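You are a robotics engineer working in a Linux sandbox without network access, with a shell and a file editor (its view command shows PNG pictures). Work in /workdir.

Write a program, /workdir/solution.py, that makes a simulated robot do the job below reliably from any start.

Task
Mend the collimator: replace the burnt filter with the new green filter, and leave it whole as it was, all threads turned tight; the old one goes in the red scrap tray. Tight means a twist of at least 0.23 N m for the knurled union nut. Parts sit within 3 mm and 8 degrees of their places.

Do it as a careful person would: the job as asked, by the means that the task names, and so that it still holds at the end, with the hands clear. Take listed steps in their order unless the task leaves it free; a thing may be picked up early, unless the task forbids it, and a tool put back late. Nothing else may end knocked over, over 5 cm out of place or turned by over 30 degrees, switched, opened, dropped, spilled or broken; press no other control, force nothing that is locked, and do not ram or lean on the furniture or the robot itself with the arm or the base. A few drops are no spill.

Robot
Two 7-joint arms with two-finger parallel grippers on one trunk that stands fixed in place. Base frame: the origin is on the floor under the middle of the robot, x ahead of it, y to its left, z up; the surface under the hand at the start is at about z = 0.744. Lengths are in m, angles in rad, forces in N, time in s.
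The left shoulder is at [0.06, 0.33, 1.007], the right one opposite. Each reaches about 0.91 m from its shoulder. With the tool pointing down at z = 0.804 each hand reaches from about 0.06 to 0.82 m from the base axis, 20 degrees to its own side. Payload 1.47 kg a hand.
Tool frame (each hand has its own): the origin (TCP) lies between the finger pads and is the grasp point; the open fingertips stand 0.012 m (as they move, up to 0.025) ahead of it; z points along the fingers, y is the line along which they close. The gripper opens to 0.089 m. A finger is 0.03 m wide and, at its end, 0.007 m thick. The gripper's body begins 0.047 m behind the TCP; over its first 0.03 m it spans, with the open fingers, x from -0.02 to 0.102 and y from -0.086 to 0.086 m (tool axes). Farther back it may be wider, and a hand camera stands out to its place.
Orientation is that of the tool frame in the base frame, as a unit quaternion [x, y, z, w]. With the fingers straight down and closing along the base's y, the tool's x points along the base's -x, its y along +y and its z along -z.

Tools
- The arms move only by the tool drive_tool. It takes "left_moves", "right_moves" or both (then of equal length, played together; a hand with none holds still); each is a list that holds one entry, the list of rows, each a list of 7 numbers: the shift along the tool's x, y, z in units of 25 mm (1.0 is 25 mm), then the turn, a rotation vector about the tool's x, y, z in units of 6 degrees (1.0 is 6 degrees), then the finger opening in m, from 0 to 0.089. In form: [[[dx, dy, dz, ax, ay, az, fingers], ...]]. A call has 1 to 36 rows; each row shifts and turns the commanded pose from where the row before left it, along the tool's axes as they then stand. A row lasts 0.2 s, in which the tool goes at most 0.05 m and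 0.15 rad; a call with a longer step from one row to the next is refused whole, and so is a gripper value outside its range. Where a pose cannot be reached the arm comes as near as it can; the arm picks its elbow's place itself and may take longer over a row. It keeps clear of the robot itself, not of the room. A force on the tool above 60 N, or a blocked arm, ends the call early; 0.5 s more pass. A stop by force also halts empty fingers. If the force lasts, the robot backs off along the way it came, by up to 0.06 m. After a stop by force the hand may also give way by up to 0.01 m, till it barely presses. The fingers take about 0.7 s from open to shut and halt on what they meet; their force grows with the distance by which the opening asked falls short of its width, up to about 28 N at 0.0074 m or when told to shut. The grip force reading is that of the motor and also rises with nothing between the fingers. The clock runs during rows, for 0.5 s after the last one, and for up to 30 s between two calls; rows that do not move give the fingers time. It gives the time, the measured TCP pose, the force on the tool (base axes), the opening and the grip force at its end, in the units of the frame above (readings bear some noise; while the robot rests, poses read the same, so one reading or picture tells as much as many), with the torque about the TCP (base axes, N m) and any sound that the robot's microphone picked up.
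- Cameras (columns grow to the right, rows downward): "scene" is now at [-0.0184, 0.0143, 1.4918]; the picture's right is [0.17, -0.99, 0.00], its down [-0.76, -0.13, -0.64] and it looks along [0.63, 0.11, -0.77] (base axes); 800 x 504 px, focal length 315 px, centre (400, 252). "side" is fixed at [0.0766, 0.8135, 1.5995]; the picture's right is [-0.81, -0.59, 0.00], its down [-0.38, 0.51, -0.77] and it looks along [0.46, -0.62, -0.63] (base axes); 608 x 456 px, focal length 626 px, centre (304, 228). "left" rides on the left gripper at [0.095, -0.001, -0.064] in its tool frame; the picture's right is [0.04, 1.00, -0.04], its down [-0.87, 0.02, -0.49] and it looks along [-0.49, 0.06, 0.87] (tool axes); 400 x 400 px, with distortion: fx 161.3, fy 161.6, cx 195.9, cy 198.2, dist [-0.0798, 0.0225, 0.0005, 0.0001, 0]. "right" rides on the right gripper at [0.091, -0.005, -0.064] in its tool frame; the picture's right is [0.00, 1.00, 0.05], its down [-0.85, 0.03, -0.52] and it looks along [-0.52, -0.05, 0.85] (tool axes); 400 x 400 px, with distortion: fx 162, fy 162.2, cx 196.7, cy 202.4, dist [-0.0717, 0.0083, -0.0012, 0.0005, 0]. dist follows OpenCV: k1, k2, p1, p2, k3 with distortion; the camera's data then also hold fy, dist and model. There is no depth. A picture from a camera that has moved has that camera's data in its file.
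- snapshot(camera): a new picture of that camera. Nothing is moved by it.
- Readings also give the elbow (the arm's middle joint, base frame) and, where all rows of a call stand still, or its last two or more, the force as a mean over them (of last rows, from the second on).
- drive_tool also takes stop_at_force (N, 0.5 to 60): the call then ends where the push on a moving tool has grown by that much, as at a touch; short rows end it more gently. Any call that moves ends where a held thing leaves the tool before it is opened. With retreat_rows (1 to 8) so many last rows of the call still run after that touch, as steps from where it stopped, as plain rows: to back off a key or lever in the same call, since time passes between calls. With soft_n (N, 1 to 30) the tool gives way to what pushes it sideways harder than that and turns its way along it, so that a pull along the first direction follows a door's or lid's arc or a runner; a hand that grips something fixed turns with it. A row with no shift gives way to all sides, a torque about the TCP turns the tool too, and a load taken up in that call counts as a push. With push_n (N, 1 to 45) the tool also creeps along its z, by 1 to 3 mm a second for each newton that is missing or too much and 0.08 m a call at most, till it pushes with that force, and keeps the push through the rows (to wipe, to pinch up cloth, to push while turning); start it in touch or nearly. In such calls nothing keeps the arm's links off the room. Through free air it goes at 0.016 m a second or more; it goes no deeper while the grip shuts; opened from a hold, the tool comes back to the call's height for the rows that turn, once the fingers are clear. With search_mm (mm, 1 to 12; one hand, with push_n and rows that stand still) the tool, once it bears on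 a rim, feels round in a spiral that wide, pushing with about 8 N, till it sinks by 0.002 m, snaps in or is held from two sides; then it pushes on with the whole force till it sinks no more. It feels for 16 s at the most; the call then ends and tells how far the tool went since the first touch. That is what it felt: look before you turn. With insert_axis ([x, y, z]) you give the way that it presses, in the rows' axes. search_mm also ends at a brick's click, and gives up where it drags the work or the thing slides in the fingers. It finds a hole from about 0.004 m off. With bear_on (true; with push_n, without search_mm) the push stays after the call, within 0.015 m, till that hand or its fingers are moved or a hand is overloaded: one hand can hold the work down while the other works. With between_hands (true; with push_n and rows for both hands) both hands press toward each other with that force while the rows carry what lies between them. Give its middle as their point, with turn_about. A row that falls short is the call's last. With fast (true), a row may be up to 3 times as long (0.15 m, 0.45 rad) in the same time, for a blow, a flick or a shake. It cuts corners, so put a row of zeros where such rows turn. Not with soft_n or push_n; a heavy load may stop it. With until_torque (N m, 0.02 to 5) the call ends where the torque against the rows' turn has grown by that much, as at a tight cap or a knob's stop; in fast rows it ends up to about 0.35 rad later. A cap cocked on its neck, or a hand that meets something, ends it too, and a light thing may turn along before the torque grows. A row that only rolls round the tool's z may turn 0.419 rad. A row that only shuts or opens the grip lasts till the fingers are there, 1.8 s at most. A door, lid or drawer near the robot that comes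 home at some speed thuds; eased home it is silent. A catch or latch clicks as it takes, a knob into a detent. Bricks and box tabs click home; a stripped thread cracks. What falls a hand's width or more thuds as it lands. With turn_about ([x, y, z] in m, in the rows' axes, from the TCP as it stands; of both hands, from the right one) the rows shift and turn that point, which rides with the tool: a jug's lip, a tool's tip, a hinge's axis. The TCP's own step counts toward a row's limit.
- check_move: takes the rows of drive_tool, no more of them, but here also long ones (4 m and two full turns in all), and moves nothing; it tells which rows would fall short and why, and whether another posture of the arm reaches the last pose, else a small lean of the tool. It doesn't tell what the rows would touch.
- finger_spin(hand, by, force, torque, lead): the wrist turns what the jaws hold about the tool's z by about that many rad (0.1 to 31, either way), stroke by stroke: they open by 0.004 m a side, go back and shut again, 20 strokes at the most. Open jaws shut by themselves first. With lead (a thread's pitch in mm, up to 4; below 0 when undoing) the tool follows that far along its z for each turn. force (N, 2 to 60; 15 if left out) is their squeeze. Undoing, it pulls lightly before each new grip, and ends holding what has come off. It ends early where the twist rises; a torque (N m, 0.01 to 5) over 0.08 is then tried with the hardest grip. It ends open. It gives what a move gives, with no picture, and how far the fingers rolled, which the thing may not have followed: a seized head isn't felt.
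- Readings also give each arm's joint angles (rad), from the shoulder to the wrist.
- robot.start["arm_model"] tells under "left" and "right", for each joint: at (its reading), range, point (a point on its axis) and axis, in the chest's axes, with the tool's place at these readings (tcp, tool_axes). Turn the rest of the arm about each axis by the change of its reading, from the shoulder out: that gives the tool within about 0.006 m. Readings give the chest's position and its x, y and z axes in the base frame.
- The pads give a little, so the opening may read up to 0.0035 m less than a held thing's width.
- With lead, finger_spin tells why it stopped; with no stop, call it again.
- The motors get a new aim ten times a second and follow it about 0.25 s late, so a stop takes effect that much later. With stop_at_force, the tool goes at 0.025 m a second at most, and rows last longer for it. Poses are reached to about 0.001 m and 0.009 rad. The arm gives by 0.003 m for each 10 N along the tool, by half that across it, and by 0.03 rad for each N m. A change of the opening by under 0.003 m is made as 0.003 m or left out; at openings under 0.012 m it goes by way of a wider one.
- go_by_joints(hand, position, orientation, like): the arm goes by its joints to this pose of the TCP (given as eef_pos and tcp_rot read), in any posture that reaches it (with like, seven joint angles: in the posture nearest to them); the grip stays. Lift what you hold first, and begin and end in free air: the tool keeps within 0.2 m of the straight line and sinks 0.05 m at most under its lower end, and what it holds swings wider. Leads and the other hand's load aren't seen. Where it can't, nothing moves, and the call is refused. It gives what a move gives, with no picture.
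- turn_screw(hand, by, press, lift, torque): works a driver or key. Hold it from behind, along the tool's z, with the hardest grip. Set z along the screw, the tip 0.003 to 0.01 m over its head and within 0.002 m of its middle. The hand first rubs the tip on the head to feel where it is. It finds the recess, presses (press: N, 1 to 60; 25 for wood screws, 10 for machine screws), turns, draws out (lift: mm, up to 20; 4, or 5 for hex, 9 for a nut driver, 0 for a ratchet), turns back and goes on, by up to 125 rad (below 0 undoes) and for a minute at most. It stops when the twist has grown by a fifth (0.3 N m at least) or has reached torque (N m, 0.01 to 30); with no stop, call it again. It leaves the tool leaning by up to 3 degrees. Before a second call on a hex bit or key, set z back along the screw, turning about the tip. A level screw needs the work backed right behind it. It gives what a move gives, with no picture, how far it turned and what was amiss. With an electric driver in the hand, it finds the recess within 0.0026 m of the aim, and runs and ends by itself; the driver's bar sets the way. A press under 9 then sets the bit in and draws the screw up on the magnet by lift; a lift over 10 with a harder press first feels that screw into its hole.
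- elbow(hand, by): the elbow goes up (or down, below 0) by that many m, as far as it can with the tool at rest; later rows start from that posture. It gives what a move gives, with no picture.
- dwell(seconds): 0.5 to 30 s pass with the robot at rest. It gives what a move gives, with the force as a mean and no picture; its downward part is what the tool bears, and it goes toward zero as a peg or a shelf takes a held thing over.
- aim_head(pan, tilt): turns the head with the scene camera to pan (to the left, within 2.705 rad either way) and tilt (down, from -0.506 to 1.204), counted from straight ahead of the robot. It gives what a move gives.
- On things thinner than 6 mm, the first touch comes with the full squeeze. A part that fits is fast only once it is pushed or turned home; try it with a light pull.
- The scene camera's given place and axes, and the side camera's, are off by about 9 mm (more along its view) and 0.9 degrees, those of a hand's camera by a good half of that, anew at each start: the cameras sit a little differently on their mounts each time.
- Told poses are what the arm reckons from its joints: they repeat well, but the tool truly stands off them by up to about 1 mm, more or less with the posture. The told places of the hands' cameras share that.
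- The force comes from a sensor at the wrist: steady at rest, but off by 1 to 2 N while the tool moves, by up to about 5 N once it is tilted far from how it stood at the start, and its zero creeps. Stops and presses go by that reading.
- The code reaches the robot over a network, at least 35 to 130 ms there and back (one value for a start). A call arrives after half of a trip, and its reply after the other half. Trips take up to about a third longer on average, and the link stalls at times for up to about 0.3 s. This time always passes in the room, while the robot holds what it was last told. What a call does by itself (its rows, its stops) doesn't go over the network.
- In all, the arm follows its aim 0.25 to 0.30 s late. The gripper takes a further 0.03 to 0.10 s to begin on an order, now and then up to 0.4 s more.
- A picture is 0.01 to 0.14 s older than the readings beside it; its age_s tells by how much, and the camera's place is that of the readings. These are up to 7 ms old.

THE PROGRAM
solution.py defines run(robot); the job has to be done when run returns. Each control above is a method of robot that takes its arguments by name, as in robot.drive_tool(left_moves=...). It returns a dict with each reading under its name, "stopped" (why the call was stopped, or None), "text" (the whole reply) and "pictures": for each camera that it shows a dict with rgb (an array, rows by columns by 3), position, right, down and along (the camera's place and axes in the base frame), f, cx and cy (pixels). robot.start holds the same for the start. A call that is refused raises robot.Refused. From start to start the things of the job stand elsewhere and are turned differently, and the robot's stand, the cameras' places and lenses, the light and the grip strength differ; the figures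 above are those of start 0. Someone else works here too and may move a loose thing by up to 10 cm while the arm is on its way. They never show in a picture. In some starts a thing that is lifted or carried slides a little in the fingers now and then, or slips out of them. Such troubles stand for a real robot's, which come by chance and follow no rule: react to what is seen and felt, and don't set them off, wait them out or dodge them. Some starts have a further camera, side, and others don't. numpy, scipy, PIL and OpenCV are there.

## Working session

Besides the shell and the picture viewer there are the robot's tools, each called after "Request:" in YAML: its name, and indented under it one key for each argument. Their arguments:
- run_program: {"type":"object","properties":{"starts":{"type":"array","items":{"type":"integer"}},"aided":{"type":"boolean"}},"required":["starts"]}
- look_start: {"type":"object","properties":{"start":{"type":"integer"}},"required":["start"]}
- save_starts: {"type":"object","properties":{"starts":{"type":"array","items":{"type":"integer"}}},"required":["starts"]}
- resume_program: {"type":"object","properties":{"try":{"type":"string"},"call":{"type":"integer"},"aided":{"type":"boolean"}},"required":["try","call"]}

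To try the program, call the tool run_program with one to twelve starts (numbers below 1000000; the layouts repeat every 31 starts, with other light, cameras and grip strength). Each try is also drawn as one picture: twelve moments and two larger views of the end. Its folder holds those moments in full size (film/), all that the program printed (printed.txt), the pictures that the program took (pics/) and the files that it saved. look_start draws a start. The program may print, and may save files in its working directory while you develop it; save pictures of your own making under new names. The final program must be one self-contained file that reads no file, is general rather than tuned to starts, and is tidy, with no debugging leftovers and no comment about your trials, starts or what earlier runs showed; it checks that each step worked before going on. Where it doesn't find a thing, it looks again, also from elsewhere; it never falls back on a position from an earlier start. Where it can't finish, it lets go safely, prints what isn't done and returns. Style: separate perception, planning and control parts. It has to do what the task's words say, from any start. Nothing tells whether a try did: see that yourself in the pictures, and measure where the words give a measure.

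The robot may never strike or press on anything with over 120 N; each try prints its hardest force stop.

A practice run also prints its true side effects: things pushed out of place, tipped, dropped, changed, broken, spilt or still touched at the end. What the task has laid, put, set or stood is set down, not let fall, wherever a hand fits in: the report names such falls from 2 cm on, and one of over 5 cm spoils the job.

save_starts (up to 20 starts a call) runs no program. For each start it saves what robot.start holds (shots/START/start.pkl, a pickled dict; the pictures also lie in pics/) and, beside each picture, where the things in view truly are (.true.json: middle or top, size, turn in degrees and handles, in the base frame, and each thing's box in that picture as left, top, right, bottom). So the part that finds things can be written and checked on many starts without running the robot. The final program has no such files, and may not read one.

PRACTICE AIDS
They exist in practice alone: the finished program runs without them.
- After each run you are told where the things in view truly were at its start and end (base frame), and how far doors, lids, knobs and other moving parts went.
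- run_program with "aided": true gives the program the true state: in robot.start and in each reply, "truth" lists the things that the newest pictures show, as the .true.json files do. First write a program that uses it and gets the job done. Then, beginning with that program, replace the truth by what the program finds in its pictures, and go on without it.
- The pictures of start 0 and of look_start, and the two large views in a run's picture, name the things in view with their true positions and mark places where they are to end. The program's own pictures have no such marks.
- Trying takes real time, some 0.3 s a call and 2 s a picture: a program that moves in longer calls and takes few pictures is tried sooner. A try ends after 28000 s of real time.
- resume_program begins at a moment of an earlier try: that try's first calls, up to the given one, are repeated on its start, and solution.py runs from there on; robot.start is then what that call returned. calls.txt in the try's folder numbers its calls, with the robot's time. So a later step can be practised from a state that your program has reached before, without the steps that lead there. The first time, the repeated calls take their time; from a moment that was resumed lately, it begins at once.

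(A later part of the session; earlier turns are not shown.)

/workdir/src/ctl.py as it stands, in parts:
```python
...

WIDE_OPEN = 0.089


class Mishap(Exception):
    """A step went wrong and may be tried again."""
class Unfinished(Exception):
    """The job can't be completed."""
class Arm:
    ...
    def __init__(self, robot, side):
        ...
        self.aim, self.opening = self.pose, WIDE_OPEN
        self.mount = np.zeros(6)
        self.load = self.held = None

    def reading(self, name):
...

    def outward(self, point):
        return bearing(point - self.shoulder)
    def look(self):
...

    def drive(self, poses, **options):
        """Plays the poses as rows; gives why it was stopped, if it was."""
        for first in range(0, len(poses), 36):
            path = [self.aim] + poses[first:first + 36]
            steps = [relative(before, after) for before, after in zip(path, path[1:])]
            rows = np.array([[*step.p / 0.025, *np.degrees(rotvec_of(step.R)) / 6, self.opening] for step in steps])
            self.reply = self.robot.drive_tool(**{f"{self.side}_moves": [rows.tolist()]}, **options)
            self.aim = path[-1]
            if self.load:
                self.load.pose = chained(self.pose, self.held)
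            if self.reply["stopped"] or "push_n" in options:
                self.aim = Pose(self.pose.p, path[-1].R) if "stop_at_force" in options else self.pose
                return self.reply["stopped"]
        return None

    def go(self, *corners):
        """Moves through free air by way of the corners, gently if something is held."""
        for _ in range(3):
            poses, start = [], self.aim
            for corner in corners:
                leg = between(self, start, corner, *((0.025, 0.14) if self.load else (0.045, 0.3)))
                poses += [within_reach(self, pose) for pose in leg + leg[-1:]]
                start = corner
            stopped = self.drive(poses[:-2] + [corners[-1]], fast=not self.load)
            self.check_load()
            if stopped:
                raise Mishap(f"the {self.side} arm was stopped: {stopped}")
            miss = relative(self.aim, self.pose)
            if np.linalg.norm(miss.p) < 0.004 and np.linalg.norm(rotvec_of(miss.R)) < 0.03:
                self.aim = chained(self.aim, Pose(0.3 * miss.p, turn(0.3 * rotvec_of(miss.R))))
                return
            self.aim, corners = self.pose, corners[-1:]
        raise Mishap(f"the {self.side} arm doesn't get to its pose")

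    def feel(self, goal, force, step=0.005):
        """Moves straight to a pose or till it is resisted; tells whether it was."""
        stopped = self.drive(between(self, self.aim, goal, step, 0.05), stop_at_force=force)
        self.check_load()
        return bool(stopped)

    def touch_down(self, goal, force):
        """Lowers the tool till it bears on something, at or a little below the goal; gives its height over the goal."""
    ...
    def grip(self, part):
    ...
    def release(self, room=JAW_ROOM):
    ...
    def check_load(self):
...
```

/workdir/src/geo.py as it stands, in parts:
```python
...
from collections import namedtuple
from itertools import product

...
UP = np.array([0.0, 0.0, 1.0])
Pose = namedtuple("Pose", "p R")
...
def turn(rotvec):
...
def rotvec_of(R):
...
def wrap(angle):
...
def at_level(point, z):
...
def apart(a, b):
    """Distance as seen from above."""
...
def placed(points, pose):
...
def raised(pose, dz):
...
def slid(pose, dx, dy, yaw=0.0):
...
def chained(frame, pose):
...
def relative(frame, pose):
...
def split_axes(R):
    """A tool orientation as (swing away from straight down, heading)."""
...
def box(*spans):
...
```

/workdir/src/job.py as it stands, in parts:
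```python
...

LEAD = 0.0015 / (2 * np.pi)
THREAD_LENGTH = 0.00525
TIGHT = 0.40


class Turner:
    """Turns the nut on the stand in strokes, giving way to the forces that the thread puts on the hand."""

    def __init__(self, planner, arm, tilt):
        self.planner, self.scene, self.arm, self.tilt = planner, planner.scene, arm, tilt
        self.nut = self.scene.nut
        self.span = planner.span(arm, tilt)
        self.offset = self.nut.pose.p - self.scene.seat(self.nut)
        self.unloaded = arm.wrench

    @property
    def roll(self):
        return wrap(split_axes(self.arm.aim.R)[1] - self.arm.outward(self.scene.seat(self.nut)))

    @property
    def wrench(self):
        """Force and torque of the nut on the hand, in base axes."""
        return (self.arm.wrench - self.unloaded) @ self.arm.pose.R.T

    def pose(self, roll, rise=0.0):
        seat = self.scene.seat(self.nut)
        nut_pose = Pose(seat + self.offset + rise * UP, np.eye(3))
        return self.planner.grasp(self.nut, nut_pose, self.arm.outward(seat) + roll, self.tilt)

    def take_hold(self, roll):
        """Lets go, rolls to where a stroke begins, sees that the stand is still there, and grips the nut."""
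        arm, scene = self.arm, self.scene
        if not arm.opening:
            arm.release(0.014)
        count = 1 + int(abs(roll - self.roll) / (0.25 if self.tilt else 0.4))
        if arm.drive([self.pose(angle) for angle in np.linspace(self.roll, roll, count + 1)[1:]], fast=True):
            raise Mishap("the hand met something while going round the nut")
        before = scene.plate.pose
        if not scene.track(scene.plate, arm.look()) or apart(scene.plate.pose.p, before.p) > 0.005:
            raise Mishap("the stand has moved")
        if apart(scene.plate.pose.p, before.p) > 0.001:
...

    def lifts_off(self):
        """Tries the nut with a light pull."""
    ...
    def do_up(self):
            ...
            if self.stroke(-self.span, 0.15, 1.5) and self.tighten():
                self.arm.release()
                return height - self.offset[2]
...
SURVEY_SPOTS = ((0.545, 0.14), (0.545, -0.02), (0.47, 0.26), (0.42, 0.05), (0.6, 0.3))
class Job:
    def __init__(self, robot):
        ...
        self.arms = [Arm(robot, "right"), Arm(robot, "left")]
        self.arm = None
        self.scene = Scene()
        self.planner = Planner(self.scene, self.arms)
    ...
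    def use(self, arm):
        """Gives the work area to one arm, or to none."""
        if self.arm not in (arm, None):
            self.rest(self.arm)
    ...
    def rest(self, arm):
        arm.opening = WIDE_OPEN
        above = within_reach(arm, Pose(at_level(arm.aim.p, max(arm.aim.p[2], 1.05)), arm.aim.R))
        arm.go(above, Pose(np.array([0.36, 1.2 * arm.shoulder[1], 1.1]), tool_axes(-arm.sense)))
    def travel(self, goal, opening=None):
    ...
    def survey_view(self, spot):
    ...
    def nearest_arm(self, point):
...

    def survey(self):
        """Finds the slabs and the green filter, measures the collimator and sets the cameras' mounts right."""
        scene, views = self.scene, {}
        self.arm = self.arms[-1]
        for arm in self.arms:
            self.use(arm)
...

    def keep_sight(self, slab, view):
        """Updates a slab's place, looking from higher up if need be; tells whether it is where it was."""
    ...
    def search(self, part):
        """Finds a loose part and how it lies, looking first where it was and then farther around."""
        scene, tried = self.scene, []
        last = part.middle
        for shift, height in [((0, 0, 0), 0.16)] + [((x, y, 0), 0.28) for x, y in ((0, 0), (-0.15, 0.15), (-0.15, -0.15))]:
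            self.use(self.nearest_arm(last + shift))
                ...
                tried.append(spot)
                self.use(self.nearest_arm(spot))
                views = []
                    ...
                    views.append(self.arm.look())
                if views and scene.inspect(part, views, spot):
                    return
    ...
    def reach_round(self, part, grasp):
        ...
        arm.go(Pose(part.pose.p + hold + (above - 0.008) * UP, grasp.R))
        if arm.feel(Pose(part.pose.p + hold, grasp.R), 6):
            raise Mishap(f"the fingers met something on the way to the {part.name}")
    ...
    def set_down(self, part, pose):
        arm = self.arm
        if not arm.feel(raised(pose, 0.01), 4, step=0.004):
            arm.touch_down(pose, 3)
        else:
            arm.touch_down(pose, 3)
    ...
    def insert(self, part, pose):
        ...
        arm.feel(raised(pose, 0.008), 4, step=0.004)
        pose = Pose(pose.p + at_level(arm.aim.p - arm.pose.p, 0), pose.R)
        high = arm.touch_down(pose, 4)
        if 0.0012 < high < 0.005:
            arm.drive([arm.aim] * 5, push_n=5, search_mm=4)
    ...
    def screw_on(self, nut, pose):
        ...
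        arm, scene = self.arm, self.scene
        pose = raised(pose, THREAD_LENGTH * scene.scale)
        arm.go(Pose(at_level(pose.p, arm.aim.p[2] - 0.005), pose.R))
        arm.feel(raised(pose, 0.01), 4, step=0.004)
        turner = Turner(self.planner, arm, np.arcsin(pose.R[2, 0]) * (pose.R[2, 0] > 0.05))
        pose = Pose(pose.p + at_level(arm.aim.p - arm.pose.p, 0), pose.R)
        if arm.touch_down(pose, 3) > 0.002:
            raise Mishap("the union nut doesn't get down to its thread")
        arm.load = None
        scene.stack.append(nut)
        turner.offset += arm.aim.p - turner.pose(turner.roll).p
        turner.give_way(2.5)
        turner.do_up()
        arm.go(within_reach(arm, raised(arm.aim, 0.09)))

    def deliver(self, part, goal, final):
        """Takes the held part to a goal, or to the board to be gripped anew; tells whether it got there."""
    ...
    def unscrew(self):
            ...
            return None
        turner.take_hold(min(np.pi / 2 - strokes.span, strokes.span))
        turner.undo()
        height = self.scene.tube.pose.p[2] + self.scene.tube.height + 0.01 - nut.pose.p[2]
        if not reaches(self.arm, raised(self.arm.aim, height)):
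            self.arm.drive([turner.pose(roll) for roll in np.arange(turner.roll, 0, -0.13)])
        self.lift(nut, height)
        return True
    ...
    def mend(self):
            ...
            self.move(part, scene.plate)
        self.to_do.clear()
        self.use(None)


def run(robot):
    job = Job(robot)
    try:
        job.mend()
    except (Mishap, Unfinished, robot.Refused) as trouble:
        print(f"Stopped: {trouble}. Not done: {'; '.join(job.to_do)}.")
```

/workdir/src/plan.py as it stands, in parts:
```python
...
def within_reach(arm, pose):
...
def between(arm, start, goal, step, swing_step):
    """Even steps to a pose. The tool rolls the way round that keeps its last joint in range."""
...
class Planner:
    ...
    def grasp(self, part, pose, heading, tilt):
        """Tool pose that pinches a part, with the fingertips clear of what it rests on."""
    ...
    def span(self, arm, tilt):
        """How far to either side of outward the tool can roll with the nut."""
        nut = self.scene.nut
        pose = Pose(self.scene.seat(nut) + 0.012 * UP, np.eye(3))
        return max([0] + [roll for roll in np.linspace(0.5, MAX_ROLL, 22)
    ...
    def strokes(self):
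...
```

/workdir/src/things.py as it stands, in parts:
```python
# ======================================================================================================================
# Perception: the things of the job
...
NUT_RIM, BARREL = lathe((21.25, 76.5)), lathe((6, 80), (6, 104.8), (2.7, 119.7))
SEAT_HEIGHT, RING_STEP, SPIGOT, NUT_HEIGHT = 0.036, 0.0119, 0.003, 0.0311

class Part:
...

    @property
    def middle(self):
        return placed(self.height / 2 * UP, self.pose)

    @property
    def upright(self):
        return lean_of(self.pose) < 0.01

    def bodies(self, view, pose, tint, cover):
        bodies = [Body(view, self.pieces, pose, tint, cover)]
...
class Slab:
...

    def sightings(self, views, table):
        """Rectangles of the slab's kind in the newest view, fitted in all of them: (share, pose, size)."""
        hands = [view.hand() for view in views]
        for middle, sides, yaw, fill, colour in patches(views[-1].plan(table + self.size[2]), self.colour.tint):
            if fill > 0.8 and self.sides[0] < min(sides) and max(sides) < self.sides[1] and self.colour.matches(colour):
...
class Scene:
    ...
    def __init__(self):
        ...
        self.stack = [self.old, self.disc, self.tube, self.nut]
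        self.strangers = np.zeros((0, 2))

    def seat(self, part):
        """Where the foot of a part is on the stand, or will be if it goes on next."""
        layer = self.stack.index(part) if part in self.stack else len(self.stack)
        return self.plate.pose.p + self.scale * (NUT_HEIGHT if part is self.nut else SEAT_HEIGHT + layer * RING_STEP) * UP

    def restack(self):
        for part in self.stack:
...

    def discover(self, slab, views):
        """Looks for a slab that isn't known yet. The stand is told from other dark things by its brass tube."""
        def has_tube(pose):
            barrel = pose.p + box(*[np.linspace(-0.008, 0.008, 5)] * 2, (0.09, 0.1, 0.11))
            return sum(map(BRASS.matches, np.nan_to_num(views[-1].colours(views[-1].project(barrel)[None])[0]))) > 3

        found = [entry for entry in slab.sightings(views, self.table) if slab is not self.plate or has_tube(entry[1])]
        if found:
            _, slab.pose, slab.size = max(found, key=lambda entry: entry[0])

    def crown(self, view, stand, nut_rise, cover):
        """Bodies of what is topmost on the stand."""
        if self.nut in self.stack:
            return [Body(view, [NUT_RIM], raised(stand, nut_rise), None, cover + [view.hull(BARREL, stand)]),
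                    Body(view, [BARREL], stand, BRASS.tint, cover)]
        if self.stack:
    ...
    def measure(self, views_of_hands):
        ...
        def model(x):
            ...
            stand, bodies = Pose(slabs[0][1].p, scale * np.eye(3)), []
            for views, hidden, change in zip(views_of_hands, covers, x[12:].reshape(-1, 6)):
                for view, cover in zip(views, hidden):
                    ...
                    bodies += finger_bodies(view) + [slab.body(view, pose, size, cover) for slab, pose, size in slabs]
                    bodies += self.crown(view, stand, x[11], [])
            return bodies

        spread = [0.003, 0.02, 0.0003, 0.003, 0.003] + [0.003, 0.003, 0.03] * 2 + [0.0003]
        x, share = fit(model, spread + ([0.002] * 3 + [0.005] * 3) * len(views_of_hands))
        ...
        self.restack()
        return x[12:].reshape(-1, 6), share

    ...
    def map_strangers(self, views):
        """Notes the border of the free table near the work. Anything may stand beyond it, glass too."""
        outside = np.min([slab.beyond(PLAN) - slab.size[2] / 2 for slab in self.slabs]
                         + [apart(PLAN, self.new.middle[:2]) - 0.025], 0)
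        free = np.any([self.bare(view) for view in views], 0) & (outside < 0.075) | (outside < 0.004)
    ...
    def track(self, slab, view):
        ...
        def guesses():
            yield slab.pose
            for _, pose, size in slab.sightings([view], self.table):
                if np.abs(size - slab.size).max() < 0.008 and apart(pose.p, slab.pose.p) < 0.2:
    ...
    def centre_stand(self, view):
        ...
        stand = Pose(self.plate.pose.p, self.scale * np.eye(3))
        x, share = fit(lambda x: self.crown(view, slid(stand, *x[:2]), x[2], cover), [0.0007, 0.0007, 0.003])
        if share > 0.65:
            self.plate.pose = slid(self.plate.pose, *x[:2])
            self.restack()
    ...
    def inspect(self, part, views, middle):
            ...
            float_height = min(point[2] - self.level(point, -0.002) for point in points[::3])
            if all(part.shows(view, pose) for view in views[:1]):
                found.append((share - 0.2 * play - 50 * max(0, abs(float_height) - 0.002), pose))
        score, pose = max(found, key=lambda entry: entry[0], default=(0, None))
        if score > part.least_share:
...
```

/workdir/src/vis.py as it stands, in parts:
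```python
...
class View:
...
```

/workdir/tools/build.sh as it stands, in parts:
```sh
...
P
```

```bash
cd /workdir && tools/lg.sh 011_start7 '> move green filter' 45 190 | grep -v '^V'; cat tools/mock.py | head -120
```

```text
> move green filter / stand
D148 r go<rest n16 z 1100.7 e [0.7 -0.5 0.7] er [4 -3 -1] roll 0.91 F [-0.2 -0.1 -0.1] Tz 0.00 w 88.8 
D149 l go<travel n16 z 826.4 e [0.3 -0.7 -0.8] er [4 1 -4] roll -1.36 F [0 0.3 0] Tz 0.00 w 43.9 
 S follow green filter True share 0.90 moved [0.6 0.4 0] err [-0.7 0.3 0.8] lean 0/0
D151 l go<reach_round n1 z 818.5 e [-0.9 -0.1 -0.7] er [4 1 -4] roll -1.35 F [-0.2 0.2 0] Tz 0.00 w 43.9 
D152 l feel<reach_round n7 z 786.8 e [-1.1 -0.3 -0.4] er [-3 3 3] roll -1.34 F [0 0.5 0.3] Tz 0.00 w 43.9 
 S follow green filter True share 0.81 moved [0.2 -0.3 0] err [-0.5 0 0.8] lean 0/0
D154 l reach_round n1 z 787.1 e [-0.8 0 -0.1] er [-3 3 3] roll -1.34 F [-0.1 0.2 0.1] Tz -0.01 w 43.9 
D155 l jaws<grip n1 z 787.1 e [-0.8 0 -0.1] er [-3 3 3] roll -1.34 F [0.2 0.2 0.3] Tz -0.01 w 26.0 
 S follow green filter True share 0.73 moved [1.2 0 0] err [0.7 -0.1 0.8] lean 0/0
D157 l feel<lift n5 z 807 e [-1.1 -0.2 -0.2] er [-3 3 3] roll -1.35 F [0 0.3 -0.1] Tz -0.01 w 26.0 
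D158 l go<travel n12 z 853.1 e [-0.7 1 -0.2] er [1 1 3] roll 0.08 F [0 0.4 0.2] Tz -0.01 w 26.0 
 S track stand True share 0.78 moved [-0.9 0.5 0] err [-2.8 0.4 -2] yaw -90.0
 S follow green filter True share 0.76 moved [0.3 -0.2 0] err [0.7 0.7 0.8] lean 0/0
D160 l feel<insert n8 z 821.4 e [-0.8 -0.2 0.1] er [-1 1 0] roll 0.08 F [0 0.2 0] Tz -0.01 w 26.0 
> touch_down 
D161 l feel<touch_down n14 z 818.8 e [-1.6 -0.7 10.5] er [-1 1 0] roll 0.09 F [0 0.4 0.8] Tz -0.01 w 26.0 stopped in row 8 (left hand): the force on the tool changed by as much 
D162 l feel<touch_down n11 z 818.8 e [-1.5 -0.5 10.5] er [-1 1 0] roll 0.08 F [0.1 0.2 0.6] Tz -0.01 w 26.0 stopped in row 4 (left hand): the force on the tool changed by as much 
< touch_down 5.54
> back_off green filter
D163 l feel<back_off n10 z 867.2 e [-0.3 0.5 0.2] er [-1 1 0] roll 0.07 F [0 0.3 -0.3] Tz 0.00 w 26.0 
D164 l go<travel n3 z 853.5 e [0 0.1 0.2] er [-1 1 0] roll 0.08 F [0.1 0 -0.3] Tz -0.01 w 26.0 
 S track stand True share 0.77 moved [-0.1 0.3 0] err [-2.8 0.7 -2] yaw -90.0
 S follow green filter True share 0.75 moved [0.5 0.2 0] err [0.7 0.7 1.2] lean 0/0
D166 l feel<insert n9 z 820.7 e [0.4 0.4 -0.6] er [-1 1 0] roll 0.08 F [0.2 0.1 0.2] Tz 0.00 w 26.0 
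> touch_down 
D167 l feel<touch_down n14 z 818.9 e [0.8 0.6 10.6] er [-1 1 0] roll 0.08 F [0.2 0.2 0.3] Tz 0.00 w 26.0 stopped in row 6 (left hand): the force on the tool changed by as much 
D168 l feel<touch_down n11 z 818.9 e [0.5 0.6 10.6] er [-1 1 0] roll 0.08 F [-0.3 0.5 0.6] Tz -0.01 w 26.0 stopped in row 5 (left hand): the force on the tool changed by as much 
< touch_down 5.64
> back_off green filter
D169 l feel<back_off n10 z 867.2 e [-0.3 0.4 0.2] er [-1 1 0] roll 0.07 F [0 0.1 -0.5] Tz 0.00 w 26.0 
D170 l go<travel n3 z 853.7 e [0 0.3 0.4] er [-1 1 0] roll 0.08 F [0 0.2 0.4] Tz -0.01 w 26.0 
 S track stand True share 0.77 moved [-0.3 0.2 0] err [-3.1 0.9 -2] yaw -90.0
 S follow green filter True share 0.73 moved [-0.4 0.2 0] err [0.7 1.2 1.4] lean 0/0
D172 l feel<insert n9 z 820.5 e [-0.7 0.5 -0.8] er [-1 1 0] roll 0.08 F [0 0.2 -0.4] Tz -0.01 w 26.0 
> touch_down 
D173 l feel<touch_down n14 z 818.9 e [-1 0.6 10.6] er [-1 1 0] roll 0.08 F [0.2 0.1 0.3] Tz 0.00 w 26.0 stopped in row 6 (left hand): the force on the tool changed by as much 
D174 l feel<touch_down n11 z 818.9 e [-0.9 0.4 10.6] er [-1 1 0] roll 0.08 F [0.3 0.2 0.3] Tz 0.00 w 26.0 stopped in row 4 (left hand): the force on the tool changed by as much 
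< touch_down 5.64
"""toy robot for code/planner checks: mock.py layout[:event] ..."""
import sys,os,time; sys.path.insert(0,'/workdir/tools')
from dev import *
from lay import layout
G=load('geo','vis','things','plan'); globals().update({k:v for k,v in G.items() if k[0]!='_'})
class Robot:
    class Refused(Exception): pass
    def __init__(s,n,event=''):
        s.start=pickle.load(open(f'/workdir/shots/{n}/start.pkl','rb')); T=layout(n); s.rng=np.random.default_rng(n+len(event)); s.event=event.split(',')
        s.W=W=Scene(); st=T['collimator service stand']; W.table=st['foot_top_z'][0]; W.scale=st['size'][0]/.12
        for sl,k in zip(W.slabs,('collimator service stand','service board','red scrap tray')):
            sl.pose=Pose(at_level(T[k]['centre'],W.table),turn(np.radians(T[k]['yaw'])*UP)); sl.size=np.array(T[k]['size'])
        W.plate.size=np.array([.12,.11,.018])*W.scale
        for p in W.parts: p.resize(W.scale)
        W.restack(); g=T['green filter']; c=np.array(g['centre']); d=(c-W.board.pose.p)@W.board.pose.R/W.board.size; k=np.argmax(abs(d[:2])); out=W.board.pose.R[:,k]*np.sign(d[k])
        a=np.radians(g['tilt']); R=turn(swing_to(np.cos(a)*UP+np.sin(a)*out)); W.new.pose=Pose(c-R[:,2]*W.new.height/2,R)
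        if a<.05: s.settle(W.new)
        s.P={h:Pose(np.array(s.start[h+'_eef_pos']),Rotation.from_quat(s.start[h+'_tcp_rot']).as_matrix()) for h in('left','right')}
        s.cam={}
        for h in s.P:
            pc=s.start['pictures'][h]; s.cam[h]=relative(s.P[h],Pose(np.array(pc['position']),np.column_stack([pc[k] for k in('right','down','along')])))
        s.sh={'left':np.array([.06,.33,1.007]),'right':np.array([.06,-.33,1.007])}
        s.rho={h:s.start[h+'_joint angles'][6]*np.sign(s.sh[h][1]) for h in s.P}
        s.w={h:.089 for h in s.P}; s.held={h:None for h in s.P}; s.thread=0.; s.clock=0; s.mount=s.rng.normal(size=6)*([.003]*3+[.004]*3); s.mingap=1; s.carry=0
    def settle(s,p):
        W=s.W; l=lean_of(p.pose); m=p.middle
        if l<.1 and apart(p.pose.p,W.plate.pose.p)<.003:
            if p not in W.stack: W.stack.append(p)
            p.pose=Pose(W.seat(p)+UP*(p is W.nut)*s.thread*.0015/6.283,np.eye(3)); return
        lim=.4 if p is W.tube else .75 if p is W.nut else 1.05
        ax=UP if l<lim else -UP if l>np.pi-lim and p is not W.tube else unit(toward(bearing(p.pose.R[:,2]))-UP*.178*(p is W.tube))
        R=turn(swing_to(ax)); q=m-ax*p.height/2; q[2]=W.level(m)-(p.points@R[2]).min(); p.pose=Pose(q,R)
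    def drive_tool(s,left_moves=None,right_moves=None,fast=False,**o):
        h='left' if left_moves else 'right'; rows=np.array((left_moves or right_moves)[0]); W=s.W; stopped=None; tz=0
        for r in rows:
            d,a=np.linalg.norm(r[:3])*.025,np.radians(np.linalg.norm(r[3:6])*6); k=3 if fast else 1
            if d>.05*k or a>.15*k or not 0<=r[6]<=.089 or len(rows)>36: raise s.Refused(f'row {r}')
        for r in rows:
            P=chained(s.P[h],Pose(r[:3]*.025,turn(np.radians(r[3:6]*6)))); s.clock+=.2; H=s.held[h]
            wr=(P.p-.247*P.R[:,2]-s.sh[h])@P.R
            if np.hypot(wr[2],np.hypot(*wr[:2])-.076)>.64: print('  MOCK out of reach',P.p)
            if H and r[6]>0: s.settle(H[0]); H=s.held[h]=None
            if H:
                p,rel=H; new=chained(P,rel)
                if p is W.nut and p in W.stack:
                    s.thread+=wrap(split_axes(P.R)[1]-split_axes(s.P[h].R)[1])
                    if s.thread>22.01: W.stack.remove(p); s.thread=22
                    elif 'stop_at_force' in o: stopped='force'; break
                    elif s.thread<0 and 'until_torque' in o: stopped='torque'
                elif new.p[2]<p.pose.p[2]-1e-5:
                    on=apart(new.p,W.plate.pose.p)<.004
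                    lv=W.seat(p)[2]+.00525*(p is W.nut) if on else W.level(p.middle)
                    if placed(p.points,new)[:,2].min()<lv-.0005:
                        stopped='force'
                        if on and p is W.nut: W.stack.append(p)
                        break
                elif p in W.stack and new.p[2]>W.seat(p)[2]+.003: W.stack.remove(p)
                moved=apart(new.p,p.pose.p); p.pose=new
                if moved>.005 and s.event[0]=='drop' and s.event[1] in p.name and apart(new.p,W.plate.pose.p)>.09:
                    s.event=['']; p.pose=Pose(new.p+[-.04,0,0],turn(swing_to(unit(s.rng.normal(size=3)*[1,1,.7])))); s.settle(p); s.held[h]=None; stopped='left the tool'; print('  MOCK drop',p.name,p.middle,p.pose.R[:,2])
            elif r[6]==0 and s.w[h]>0.001:
                for p in W.parts:
                    L=(placed(np.outer(np.linspace(.003,p.height,30),UP),p.pose)-P.p)@P.R
                    if ((abs(L[:,0])<.015)&(abs(L[:,1])<.006)&(L[:,2]<tip_ahead(p.width)-.001)&(L[:,2]>-.012)).any():
                        rel=relative(P,p.pose); s.held[h]=(p,Pose(rel.p*[1,0,1],rel.R))
            s.w[h]=s.held[h][0].width if s.held[h] else r[6]; s.P[h]=P
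            s.rho[h]+=wrap(split_axes(P.R)[1]-bearing(P.p-s.sh[h])-s.rho[h])
            if abs(s.rho[h])>3.1: print('  MOCK roll limit',h,s.rho[h],s.clock)
            if s.event[0]=='move':
                t=[t for t in W.parts+W.slabs if s.event[1] in t.name][0]
                if s.clock>float(s.event[2]) and t not in W.stack and .03<apart(t.pose.p,P.p)<.1:
                    t.pose=slid(t.pose,-.09,.01,.2); W.restack(); s.event=['']; print('  MOCK move',t.name)
                    if t in W.parts: s.settle(t)
            if stopped: break
        s.clock+=.5; P=s.P[h]
        if s.held[h] and s.held[h][0] is W.nut and W.nut in W.stack: tz=max(0,.2-s.thread) if s.thread<0 else 0
        return {h+'_eef_pos':P.p,h+'_tcp_rot':Rotation.from_matrix(P.R).as_quat(),h+'_wrist_force':np.zeros(3),h+'_wrist_torque':tz*UP,h+'_grip_width':s.w[h],h+'_joint angles':[s.rho[h]*np.sign(s.sh[h][1])*.92]*7,'stopped':stopped,'text':'','clock':s.clock}
    def snapshot(s,camera):
        W=s.W; C=chained(s.P[camera],s.cam[camera]); pic=dict(s.start['pictures'][camera],position=C.p,right=C.R[:,0],down=C.R[:,1],along=C.R[:,2],dist=np.zeros(5))
        v=View(dict(pic),s.P[camera],s.w[camera],s.mount); im=np.full((1600,1600,3),(125,128,125),np.uint8)
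        def draw(pts,pose,col): cv2.fillConvexPoly(im,np.round((v.hull(pts,pose)*4+1.5).clip(-3e4,3e4)).astype(np.int32),col)
        for sl,col in zip(W.slabs[::-1],((150,40,35),(195,182,155),(60,60,62))): draw(box((-.5,.5),(-.5,.5),(1,) if sl is W.board else (0,1))*sl.size,sl.pose,col)
        draw(BOSS*W.scale,W.plate.pose,(150,150,150)); col=dict(zip(W.parts,((40,105,45),(60,38,25),(50,65,135),(120,90,35),(95,95,95))))
        F=[(pc,f) for f in v.fingers() for pc in (FINGER,FINGER_RIB,KNUCKLE)]
        for p in sorted([p for p in W.parts if p not in W.stack and p.pose.p[2]<W.table+.03],key=lambda p:-np.linalg.norm(p.middle-v.p))+W.stack+[p for p in W.parts if p not in W.stack and p.pose.p[2]>=W.table+.03]:
            for pc in p.pieces: draw(pc,p.pose,col[p])
            if p is W.nut and (v.p-placed(p.height*UP,p.pose))@p.pose.R[:,2]>0:
                draw(lathe((21.9,45.4))*W.scale,p.pose,(170,170,170)); draw(lathe((7,45.4))*W.scale,p.pose,(50,50,50))
                if p in W.stack: draw(lathe((6,76.5),(6,106.8),(2.7,119.7))*W.scale,W.plate.pose,col[W.tube])
        for pc,f in F: draw(pc,f,(22,22,22))
        draw(PALM,v.tool,(120,118,118))
        pic['rgb']=(cv2.GaussianBlur(cv2.resize(im,(400,400),interpolation=cv2.INTER_AREA),(0,0),.7)+s.rng.normal(size=(400,400,3))*2).clip(0,255).astype(np.uint8)
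        return {'pictures':{camera:pic},'truth':[dict(name=p.name,centre=p.middle,tilt=round(np.degrees(lean_of(p.pose)))) for p in W.parts]+[dict(name=t.name,centre=t.pose.p,foot_top_z=[W.table],yaw=0) for t in W.slabs]}
for a in sys.argv[1:]:
    n,_,ev=a.partition(':'); os.system('rm -rf /workdir/tmp/mock; mkdir -p /workdir/tmp/mock'); os.chdir('/workdir/tmp/mock'); t0=time.time()
    g={}; exec(compile(open('/workdir/solution.py').read(),'/workdir/solution.py','exec'),g); r=Robot(int(n),ev); g['run'](r); W=r.W
    log=open('log.txt').read().split('\n'); arms=''.join(l.split()[2]+l.split('tilt ')[1][:4].replace('-0.0','0').replace('0.00','0').replace('0.','.')+' ' for l in log if 'jaws<release' in l and 'take_hold' not in l)
    ok=W.stack==[W.new,W.disc,W.tube,W.nut] and r.thread<-.1 and W.tray.beyond(W.old.middle)<0
    print(a,'OK' if ok else 'FAIL','clock %.0f cpu %.0f'%(r.clock,time.time()-t0),arms,flush=True)
```

```bash
cd /workdir/tools && cat > /tmp/e1.py <<'P'
from ed import ed
ed('ctl',
'WIDE_OPEN = 0.089\n', 'WIDE_OPEN = 0.089\nGIVE = np.array([0.00015, 0.00015, 0.0003])\n',
'''        self.mount = np.zeros(6)
''','''        self.mount, self.unloaded = np.zeros(6), np.zeros((2, 3))
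''',
('    @property\n    def wrench','    def outward'),
'''    @property
    def wrench(self):
        """Force and torque on the tool since it was last in free air."""
        return np.array([self.reading("wrist_force"), self.reading("wrist_torque")]) - self.unloaded @ self.pose.R.T

    def tare(self):
        self.unloaded = self.unloaded + self.wrench @ self.pose.R

''',
('    def drive','    def feel'),
'''    def drive(self, poses, **options):
        """Plays the poses as rows; gives why it was stopped, if it was."""
        for first in range(0, len(poses), 36):
            path = [self.aim] + poses[first:first + 36]
            steps = [relative(before, after) for before, after in zip(path, path[1:])]
            rows = np.array([[*step.p / 0.025, *np.degrees(rotvec_of(step.R)) / 6, self.opening] for step in steps])
            self.reply = self.robot.drive_tool(**{f"{self.side}_moves": [rows.tolist()]}, **options)
            if self.load:
                self.load.pose = chained(self.pose, self.held)
            if self.reply["stopped"] or "push_n" in options:
                self.reckon_aim(Pose(self.pose.p, path[-1].R) if "stop_at_force" in options else self.pose)
                return self.reply["stopped"]
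            self.reckon_aim(path[-1])
        return None

    def reckon_aim(self, aim):
        """The commanded pose isn't told: it can differ from the measured one only by the arm's give and its play."""
        force, torque = self.wrench
        relaxed = Pose(self.pose.p - GIVE * force, turn(-0.03 * torque) @ self.pose.R)
        play = relative(relaxed, aim)
        self.aim = chained(relaxed, Pose(np.clip(0.7 * play.p, -0.0008, 0.0008),
                                         turn(np.clip(0.7 * rotvec_of(play.R), -0.008, 0.008))))

    def go(self, *corners):
        """Moves through free air by way of the corners, gently if something is held."""
        for _ in range(3):
            poses, start = [], self.aim
            for corner in corners:
                leg = between(self, start, corner, *((0.025, 0.14) if self.load else (0.035, 0.3)))
                poses += [within_reach(self, pose) for pose in leg + leg[-1:]]
                start = corner
            stopped = self.drive(poses[:-2] + [corners[-1]] * 2, fast=not self.load)
            self.check_load()
            if stopped:
                raise Mishap(f"the {self.side} arm was stopped: {stopped}")
            miss = relative(corners[-1], self.pose)
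            if np.linalg.norm(miss.p) < 0.004 and np.linalg.norm(rotvec_of(miss.R)) < 0.03:
                return self.tare()
            corners = corners[-1:]
        raise Mishap(f"the {self.side} arm doesn't get to its pose")

    def trued(self, pose):
        """The aim that brings the tool to a pose straight below, given how far it now stands beside its aim."""
        return Pose(pose.p + at_level(self.aim.p - self.pose.p, 0), pose.R)

''')
ed('things',
'SEAT_HEIGHT, RING_STEP, SPIGOT, NUT_HEIGHT = 0.036, 0.0119, 0.003, 0.0311','SEAT_HEIGHT, RING_STEP, SPIGOT, NUT_HEIGHT, THREAD_LENGTH = 0.036, 0.0119, 0.003, 0.0311, 0.00525',
'''        self.strangers = np.zeros((0, 2))
''','''        self.nut_rise = 0.0
        self.strangers = np.zeros((0, 2))
''',
('        layer = self.stack.index','    def restack'),
'''        if part is self.nut:
            return self.plate.pose.p + (self.scale * NUT_HEIGHT + self.nut_rise) * UP
        layer = self.stack.index(part) if part in self.stack else len(self.stack)
        return self.plate.pose.p + self.scale * (SEAT_HEIGHT + layer * RING_STEP) * UP

''',
'self.crown(view, slid(stand, *x[:2]), x[2], cover), [0.0007, 0.0007, 0.003])','self.crown(view, slid(stand, *x), cover), [0.0007, 0.0007])',
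'self.plate.pose = slid(self.plate.pose, *x[:2])','self.plate.pose = slid(self.plate.pose, *x)',
'def crown(self, view, stand, nut_rise, cover):','def crown(self, view, stand, cover):',
'raised(stand, nut_rise)','raised(stand, self.nut_rise)',
'self.crown(view, stand, x[11], [])','self.crown(view, stand, [])',
'x[12:].reshape(-1, 6)):','x[11:].reshape(-1, 6)):',
'[0.003, 0.003, 0.03] * 2 + [0.0003]','[0.003, 0.003, 0.03] * 2',
'return x[12:].reshape','return x[11:].reshape',
'''        outside = np.min([slab.beyond(PLAN) - slab.size[2] / 2 for slab in self.slabs]
                         + [apart(PLAN, self.new.middle[:2]) - 0.025], 0)''',
'''        outside = np.min([slab.beyond(PLAN) - slab.size[2] / 2 for slab in self.slabs]
                         + [apart(PLAN, part.middle[:2]) - 0.025 for part in self.parts if part.pose], 0)''',
'''            if all(part.shows(view, pose) for view in views[:1]):
                found.append((share - 0.2 * play - 50 * max(0, abs(float_height) - 0.002), pose))
''','''            if part.shows(views[0], pose):
                found.append((share - 0.2 * play - 50 * max(0, abs(float_height) - 0.002),
                              pose if play else raised(pose, -float_height)))
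''')
ed('plan',
'Pose(self.scene.seat(nut) + 0.012 * UP, np.eye(3))','Pose(self.scene.seat(nut) + (0.012 - self.scene.nut_rise) * UP, np.eye(3))')
ed('job',
('LEAD =','# =====================================================================================================================' ),
'''LEAD = 0.0015 / (2 * np.pi)
TIGHT = 0.40


class Turner:
    """Turns the nut on the stand in strokes."""

    def __init__(self, planner, arm, tilt):
        self.planner, self.scene, self.arm, self.tilt = planner, planner.scene, arm, tilt
        self.nut = self.scene.nut
        self.span = planner.span(arm, tilt)

    @property
    def roll(self):
        return wrap(split_axes(self.arm.aim.R)[1] - self.arm.outward(self.nut.pose.p))

    def pose(self, roll):
        return self.planner.grasp(self.nut, self.nut.pose, self.arm.outward(self.nut.pose.p) + roll, self.tilt)

    def regrip(self, roll):
        """Lets go, rolls to where a stroke begins and grips the nut again."""
        arm = self.arm
        if not arm.opening:
            arm.release(0.014)
        count = 1 + int(abs(roll - self.roll) / (0.25 if self.tilt else 0.4))
        if arm.drive([self.pose(angle) for angle in np.linspace(self.roll, roll, count + 1)[1:]], fast=True):
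            raise Mishap("the hand met something while going round the union nut")
        arm.tare()
        arm.grip(self.nut)

    def turn_by(self, angle, press=0.0, **options):
        """Turns the nut round the axis on which the jaws have centred, following its thread; tells if it was stopped."""
        scene, hand, start = self.scene, self.arm.pose, self.roll
        across = at_level(hand.R[:, 1], 0)
        scene.plate.pose = slid(scene.plate.pose, *across[:2] * ((hand.p - self.nut.pose.p) @ across))
        scene.restack()
        hold = relative(self.pose(start), hand).p
        angles = np.linspace(0, angle, 2 + int(abs(angle) / 0.13))[1:]
        poses = [self.pose(start + done) for done in angles]
        stopped = self.arm.drive([Pose(placed(hold, pose) + (LEAD * done - GIVE[2] * press) * UP, pose.R)
                                  for done, pose in zip(angles, poses)], **options)
        scene.nut_rise = np.clip(scene.nut_rise + LEAD * (self.roll - start), 0, THREAD_LENGTH)
        scene.restack()
        return bool(stopped)

    def stroke(self, end, limit, press):
        """Turns the nut till the tool's roll is at the end; tells whether the twist reached the limit before."""
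        count = 1 + int(abs(end - self.roll) / 1.4)
        angle = (end - self.roll) / count
        return any(self.turn_by(angle, press, until_torque=max(0.08, limit + np.sign(angle) * self.arm.wrench[1, 2]))
                   for _ in range(count))

    def lifts_off(self):
        """Tries the nut with a light pull."""
        height = self.arm.pose.p[2]
        return not self.arm.feel(raised(self.arm.aim, 0.007), 5, step=0.0012) and self.arm.pose.p[2] > height + 0.0045

    def undo(self):
        """Unscrews the nut, and ends holding it just above the thread."""
        for _ in range(int(8 * np.pi / self.span) + 2):
            self.regrip(-self.span)
            held = relative(self.arm.pose, self.nut.pose)
            if self.stroke(self.span, 0.75, -2.0):
                self.stroke(max(self.roll - 0.3, -self.span - 0.1), 0.3, 0)
            if self.lifts_off():
                self.scene.nut_rise = THREAD_LENGTH
                self.nut.pose = Pose(chained(self.arm.pose, held).p, np.eye(3))
                return
        raise Unfinished("the union nut doesn't come off")

    def do_up(self):
        """Runs the nut down till it resists and tightens it. It must have gone down its whole thread."""
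        for _ in range(int(8 * np.pi / self.span) + 4):
            if self.roll < 0.3 - self.span:
                self.regrip(self.span)
            if self.stroke(-self.span, 0.12, 1.5) and self.tighten():
                if self.scene.nut_rise > 0.3 * THREAD_LENGTH:
                    raise Mishap("the union nut jams on its thread")
                return
        raise Mishap("the union nut doesn't come tight")

    def tighten(self):
        """Turns on in small steps; tells whether the nut bore the twist that counts as tight."""
        for _ in range(30):
            if self.arm.wrench[1, 2] > TIGHT:
                return True
            if self.roll < -self.span:
                self.regrip(self.span / 2)
            self.turn_by(-0.035)
        return False


''',
('    def survey(self)','    def keep_sight'),
'''    def look_round(self, arm, point):
        """Takes pictures of a point from near by, from as many sides as an arm gets to."""
        views = []
        for pose in self.planner.viewpoints(arm, point, 3):
            self.use(arm)
            self.travel(pose, 0.07)
            views.append(arm.look())
        return views

    def find_slabs(self, views):
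        """Finds the stand, the board and the tray, adding views from further places till all are seen."""
        further = list(SURVEY_SPOTS[2:])
        for slab in self.scene.slabs:
            slab.pose = None
            while not self.scene.discover(slab, sum(views.values(), [])):
                if not further:
                    raise Unfinished(f"the {slab.name} isn't to be seen")
                views[self.arm].append(self.survey_view(further.pop(0)))

    def calibrate(self, views):
        for _ in range(2):
            changes, share = self.scene.measure([views[arm] for arm in self.arms])
            for arm, change in zip(self.arms, changes):
                arm.mount = arm.mount + change
                views[arm] = [view.remounted(change) for view in views[arm]]
        self.scene.map_strangers(sum(views.values(), []))
        return share

    def survey(self):
        """Finds the slabs and the green filter, measures the collimator and sets the cameras' mounts right."""
        scene, views = self.scene, {}
        self.arm = self.arms[-1]
        for _ in range(3):
            for arm in self.arms:
                self.use(arm)
                seen = [self.survey_view(spot) for spot in SURVEY_SPOTS[:2]]
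                change = mount_from_fingers(seen)
                arm.mount, views[arm] = arm.mount + change, [view.remounted(change) for view in seen]
            self.find_slabs(views)
            self.calibrate(views)
            for arm in reversed(self.arms):
                views[arm] += self.look_round(arm, scene.tube.middle)
            if self.keep_sight(scene.plate, views[self.arm][-1]) and self.calibrate(views) > 0.5:
                break
        self.search(scene.new)
        scene.map_strangers(sum(views.values(), []))

''',
'        last = part.middle\n','        last = part.middle if part.pose else scene.board.pose.p\n',
('                self.use(self.nearest_arm(spot))','                if views and scene.inspect'),
'                views = self.look_round(self.nearest_arm(spot), spot + part.height / 2 * UP)\n',
('        if arm.feel(Pose(part.pose.p + hold, grasp.R), 6):','    def lift'),
'''        if arm.feel(arm.trued(Pose(part.pose.p + hold, grasp.R)), 6):
            raise Mishap(f"the fingers met something on the way to the {part.name}")
        if apart(part.pose.p + hold, arm.pose.p) > 0.001:
            arm.drive([arm.trued(Pose(part.pose.p + hold, grasp.R))])
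        return True

''',
('        if not arm.feel(raised(pose, 0.01), 4, step=0.004):','        arm.release()'),
'''        arm.feel(raised(pose, 0.01), 4, step=0.004)
        arm.touch_down(pose, 3)
''',
'''        pose = Pose(pose.p + at_level(arm.aim.p - arm.pose.p, 0), pose.R)
        high = arm.touch_down(pose, 4)
        if 0.0012 < high < 0.005:''','''        high = arm.touch_down(arm.trued(pose), 4)
        if 0.0012 < high < 0.007:''',
('        pose = raised(pose, THREAD_LENGTH * scene.scale)','    def deliver'),
'''        arm.go(Pose(at_level(pose.p, arm.aim.p[2] - 0.005), pose.R))
        arm.feel(raised(arm.trued(pose), 0.01), 4, step=0.004)
        if arm.touch_down(arm.trued(pose), 3) > 0.0025:
            raise Mishap("the union nut doesn't get down to its thread")
        arm.load = None
        scene.stack.append(nut)
        scene.restack()
        Turner(self.planner, arm, np.arcsin(pose.R[2, 0]) * (pose.R[2, 0] > 0.05)).do_up()
        arm.release()
        arm.go(within_reach(arm, raised(arm.aim, 0.09)))

''',
'''        turner.take_hold(min(np.pi / 2 - strokes.span, strokes.span))
''','',
'''            self.arm.drive([turner.pose(roll) for roll in np.arange(turner.roll, 0, -0.13)])
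''','''            self.arm.drive([turner.pose(roll) for roll in np.arange(turner.roll, 0, -0.13)])
''',
('def run(robot)',None),
'''def run(robot):
    job = Job(robot)
    try:
        job.mend()
    except (Mishap, Unfinished, robot.Refused) as trouble:
        print(f"Stopped: {trouble}. Not done: {'; '.join(job.to_do)}.")
    job.leave()
''',
'''        self.to_do.clear()
        self.use(None)
''','''
    def leave(self):
        """Sets down what is still held, on the board or else straight below, and takes the hand away."""
        arm, scene = self.arm, self.scene
        with suppress(Mishap, Unfinished, self.robot.Refused):
            if arm.load:
                self.deliver(arm.load, scene.board, scene.board)
        with suppress(Mishap, self.robot.Refused):
            if arm.load:
                arm.feel(Pose(at_level(arm.aim.p, scene.table), arm.aim.R), 4)
            if not arm.opening:
                arm.release()
        with suppress(Mishap, self.robot.Refused):
            self.rest(arm)
''',
'''        arm.opening = WIDE_OPEN
        above = within''','''        above = within''',
'"""Gives the work area to one arm, or to none."""\n        if self.arm not in (arm, None):','"""Gives the work area to one arm."""\n        if arm is not self.arm:',
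'        self.arm = None\n','        self.arm = self.arms[-1]\n',
'''views = self.scene, {}
        self.arm = self.arms[-1]
''','''views = self.scene, {}
''')
ed('geo','from itertools','from contextlib import suppress\nfrom itertools')
ed('things',
('    def discover','    def crown'),
'''    def discover(self, slab, views):
        """Looks for a slab that isn't known yet; tells whether it is found. The stand is known by its brass tube."""
        def has_tube(view, pose):
            barrel = pose.p + box(*[np.linspace(-0.008, 0.008, 5)] * 2, (0.09, 0.1, 0.11))
            return sum(map(BRASS.matches, np.nan_to_num(view.colours(view.project(barrel)[None])[0]))) > 3

        for view in reversed(views):
            found = [entry for entry in slab.sightings(view, views, self.table)
                     if slab is not self.plate or has_tube(view, entry[1])]
            if found:
                _, slab.pose, slab.size = max(found, key=lambda entry: entry[0])
                return True
        return False

''',
'def sightings(self, views, table):','def sightings(self, first, views, table):',
"in the newest view, fitted in all of them","in the first view, fitted in all views",
'patches(views[-1].plan(','patches(first.plan(',
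'slab.sightings([view], self.table)','slab.sightings(view, [view], self.table)')
P
PYTHONPATH=. python3 /tmp/e1.py && cd .. && tools/build.sh hook && python3 tools/mock.py 0 1 23 27 22
```

```text
1480 lines
^^^^^^^
  File "/workdir/solution.py", line 158, in hull
    return cv2.convexHull(self.straight(placed(points, pose)).astype(np.float32))[:, 0]
                                        ~~~~~~^^^^^^^^^^^^^^
  File "/workdir/solution.py", line 54, in placed
    return np.asarray(points) @ pose.R.T + pose.p
                                ^^^^^^
AttributeError: 'NoneType' object has no attribute 'R'

0 FAIL clock 41 cpu 2 
^^^^^^^
  File "/workdir/solution.py", line 158, in hull
    return cv2.convexHull(self.straight(placed(points, pose)).astype(np.float32))[:, 0]
                                        ~~~~~~^^^^^^^^^^^^^^
  File "/workdir/solution.py", line 54, in placed
    return np.asarray(points) @ pose.R.T + pose.p
                                ^^^^^^
AttributeError: 'NoneType' object has no attribute 'R'

1 FAIL clock 41 cpu 2 
^^^^^^^
  File "/workdir/solution.py", line 158, in hull
    return cv2.convexHull(self.straight(placed(points, pose)).astype(np.float32))[:, 0]
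                                        ~~~~~~^^^^^^^^^^^^^^
  File "/workdir/solution.py", line 54, in placed
    return np.asarray(points) @ pose.R.T + pose.p
                                ^^^^^^
AttributeError: 'NoneType' object has no attribute 'R'

23 FAIL clock 41 cpu 2 
^^^^^^^
  File "/workdir/solution.py", line 158, in hull
    return cv2.convexHull(self.straight(placed(points, pose)).astype(np.float32))[:, 0]
                                        ~~~~~~^^^^^^^^^^^^^^
  File "/workdir/solution.py", line 54, in placed
    return np.asarray(points) @ pose.R.T + pose.p
                                ^^^^^^
AttributeError: 'NoneType' object has no attribute 'R'

27 FAIL clock 42 cpu 2 
^^^^^^^
  File "/workdir/solution.py", line 158, in hull
    return cv2.convexHull(self.straight(placed(points, pose)).astype(np.float32))[:, 0]
                                        ~~~~~~^^^^^^^^^^^^^^
  File "/workdir/solution.py", line 54, in placed
    return np.asarray(points) @ pose.R.T + pose.p
                                ^^^^^^
AttributeError: 'NoneType' object has no attribute 'R'

22 FAIL clock 41 cpu 2 
```

```bash
cd /workdir/tools && cat > /tmp/e2.py <<'P'
from ed import ed
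ed('things',
'''        cover = view.hand() + [view.hull(part.points, part.pose) for part in self.parts if part not in self.stack]
''','''        loose = [part for part in self.parts if part.pose and part not in self.stack]
        cover = view.hand() + [view.hull(part.points, part.pose) for part in loose]
''')
ed('tools/hook',"(Job, 'survey move search back_off')","(Job, 'survey calibrate move search back_off')",
"if name == 'survey': _log('< survey scale","if name == 'calibrate': _log('< survey scale")
P
PYTHONPATH=. python3 /tmp/e2.py && cd .. && tools/build.sh hook && python3 tools/mock.py 0 1 23 27 22
```

```text
1481 lines
0 OK clock 374 cpu 8 l0 l0 l0 l0 l0 l0 l0 l0 l0 l0 l0 l0 l0 l0 l0 l0 l0 
1 OK clock 386 cpu 7 r0 r0 r0 r0 r0 r.34 l0 r0 r.34 l0 l0 l0 l0 l0 l0 l0 
23 OK clock 363 cpu 7 r0 r0 r0 r0 r0 r0 r.34 r0 r0 r.34 r0 r0 r0 r0 r0 r0 
27 OK clock 416 cpu 8 l.17 l.17 l.17 l.17 l.17 l.17 l.17 l.17 l.17 l.17 l.17 l.17 l.17 r0 r.34 l.17 l.17 l.17 l.17 l.17 l.17 l.17 l.17 l.17 l.17 l.17 l.17 l.17 
22 OK clock 350 cpu 7 l0 l0 l0 l0 l0 l0 l0 l0 l0 l0 l0 l0 l0 l0 l0 l0 
```

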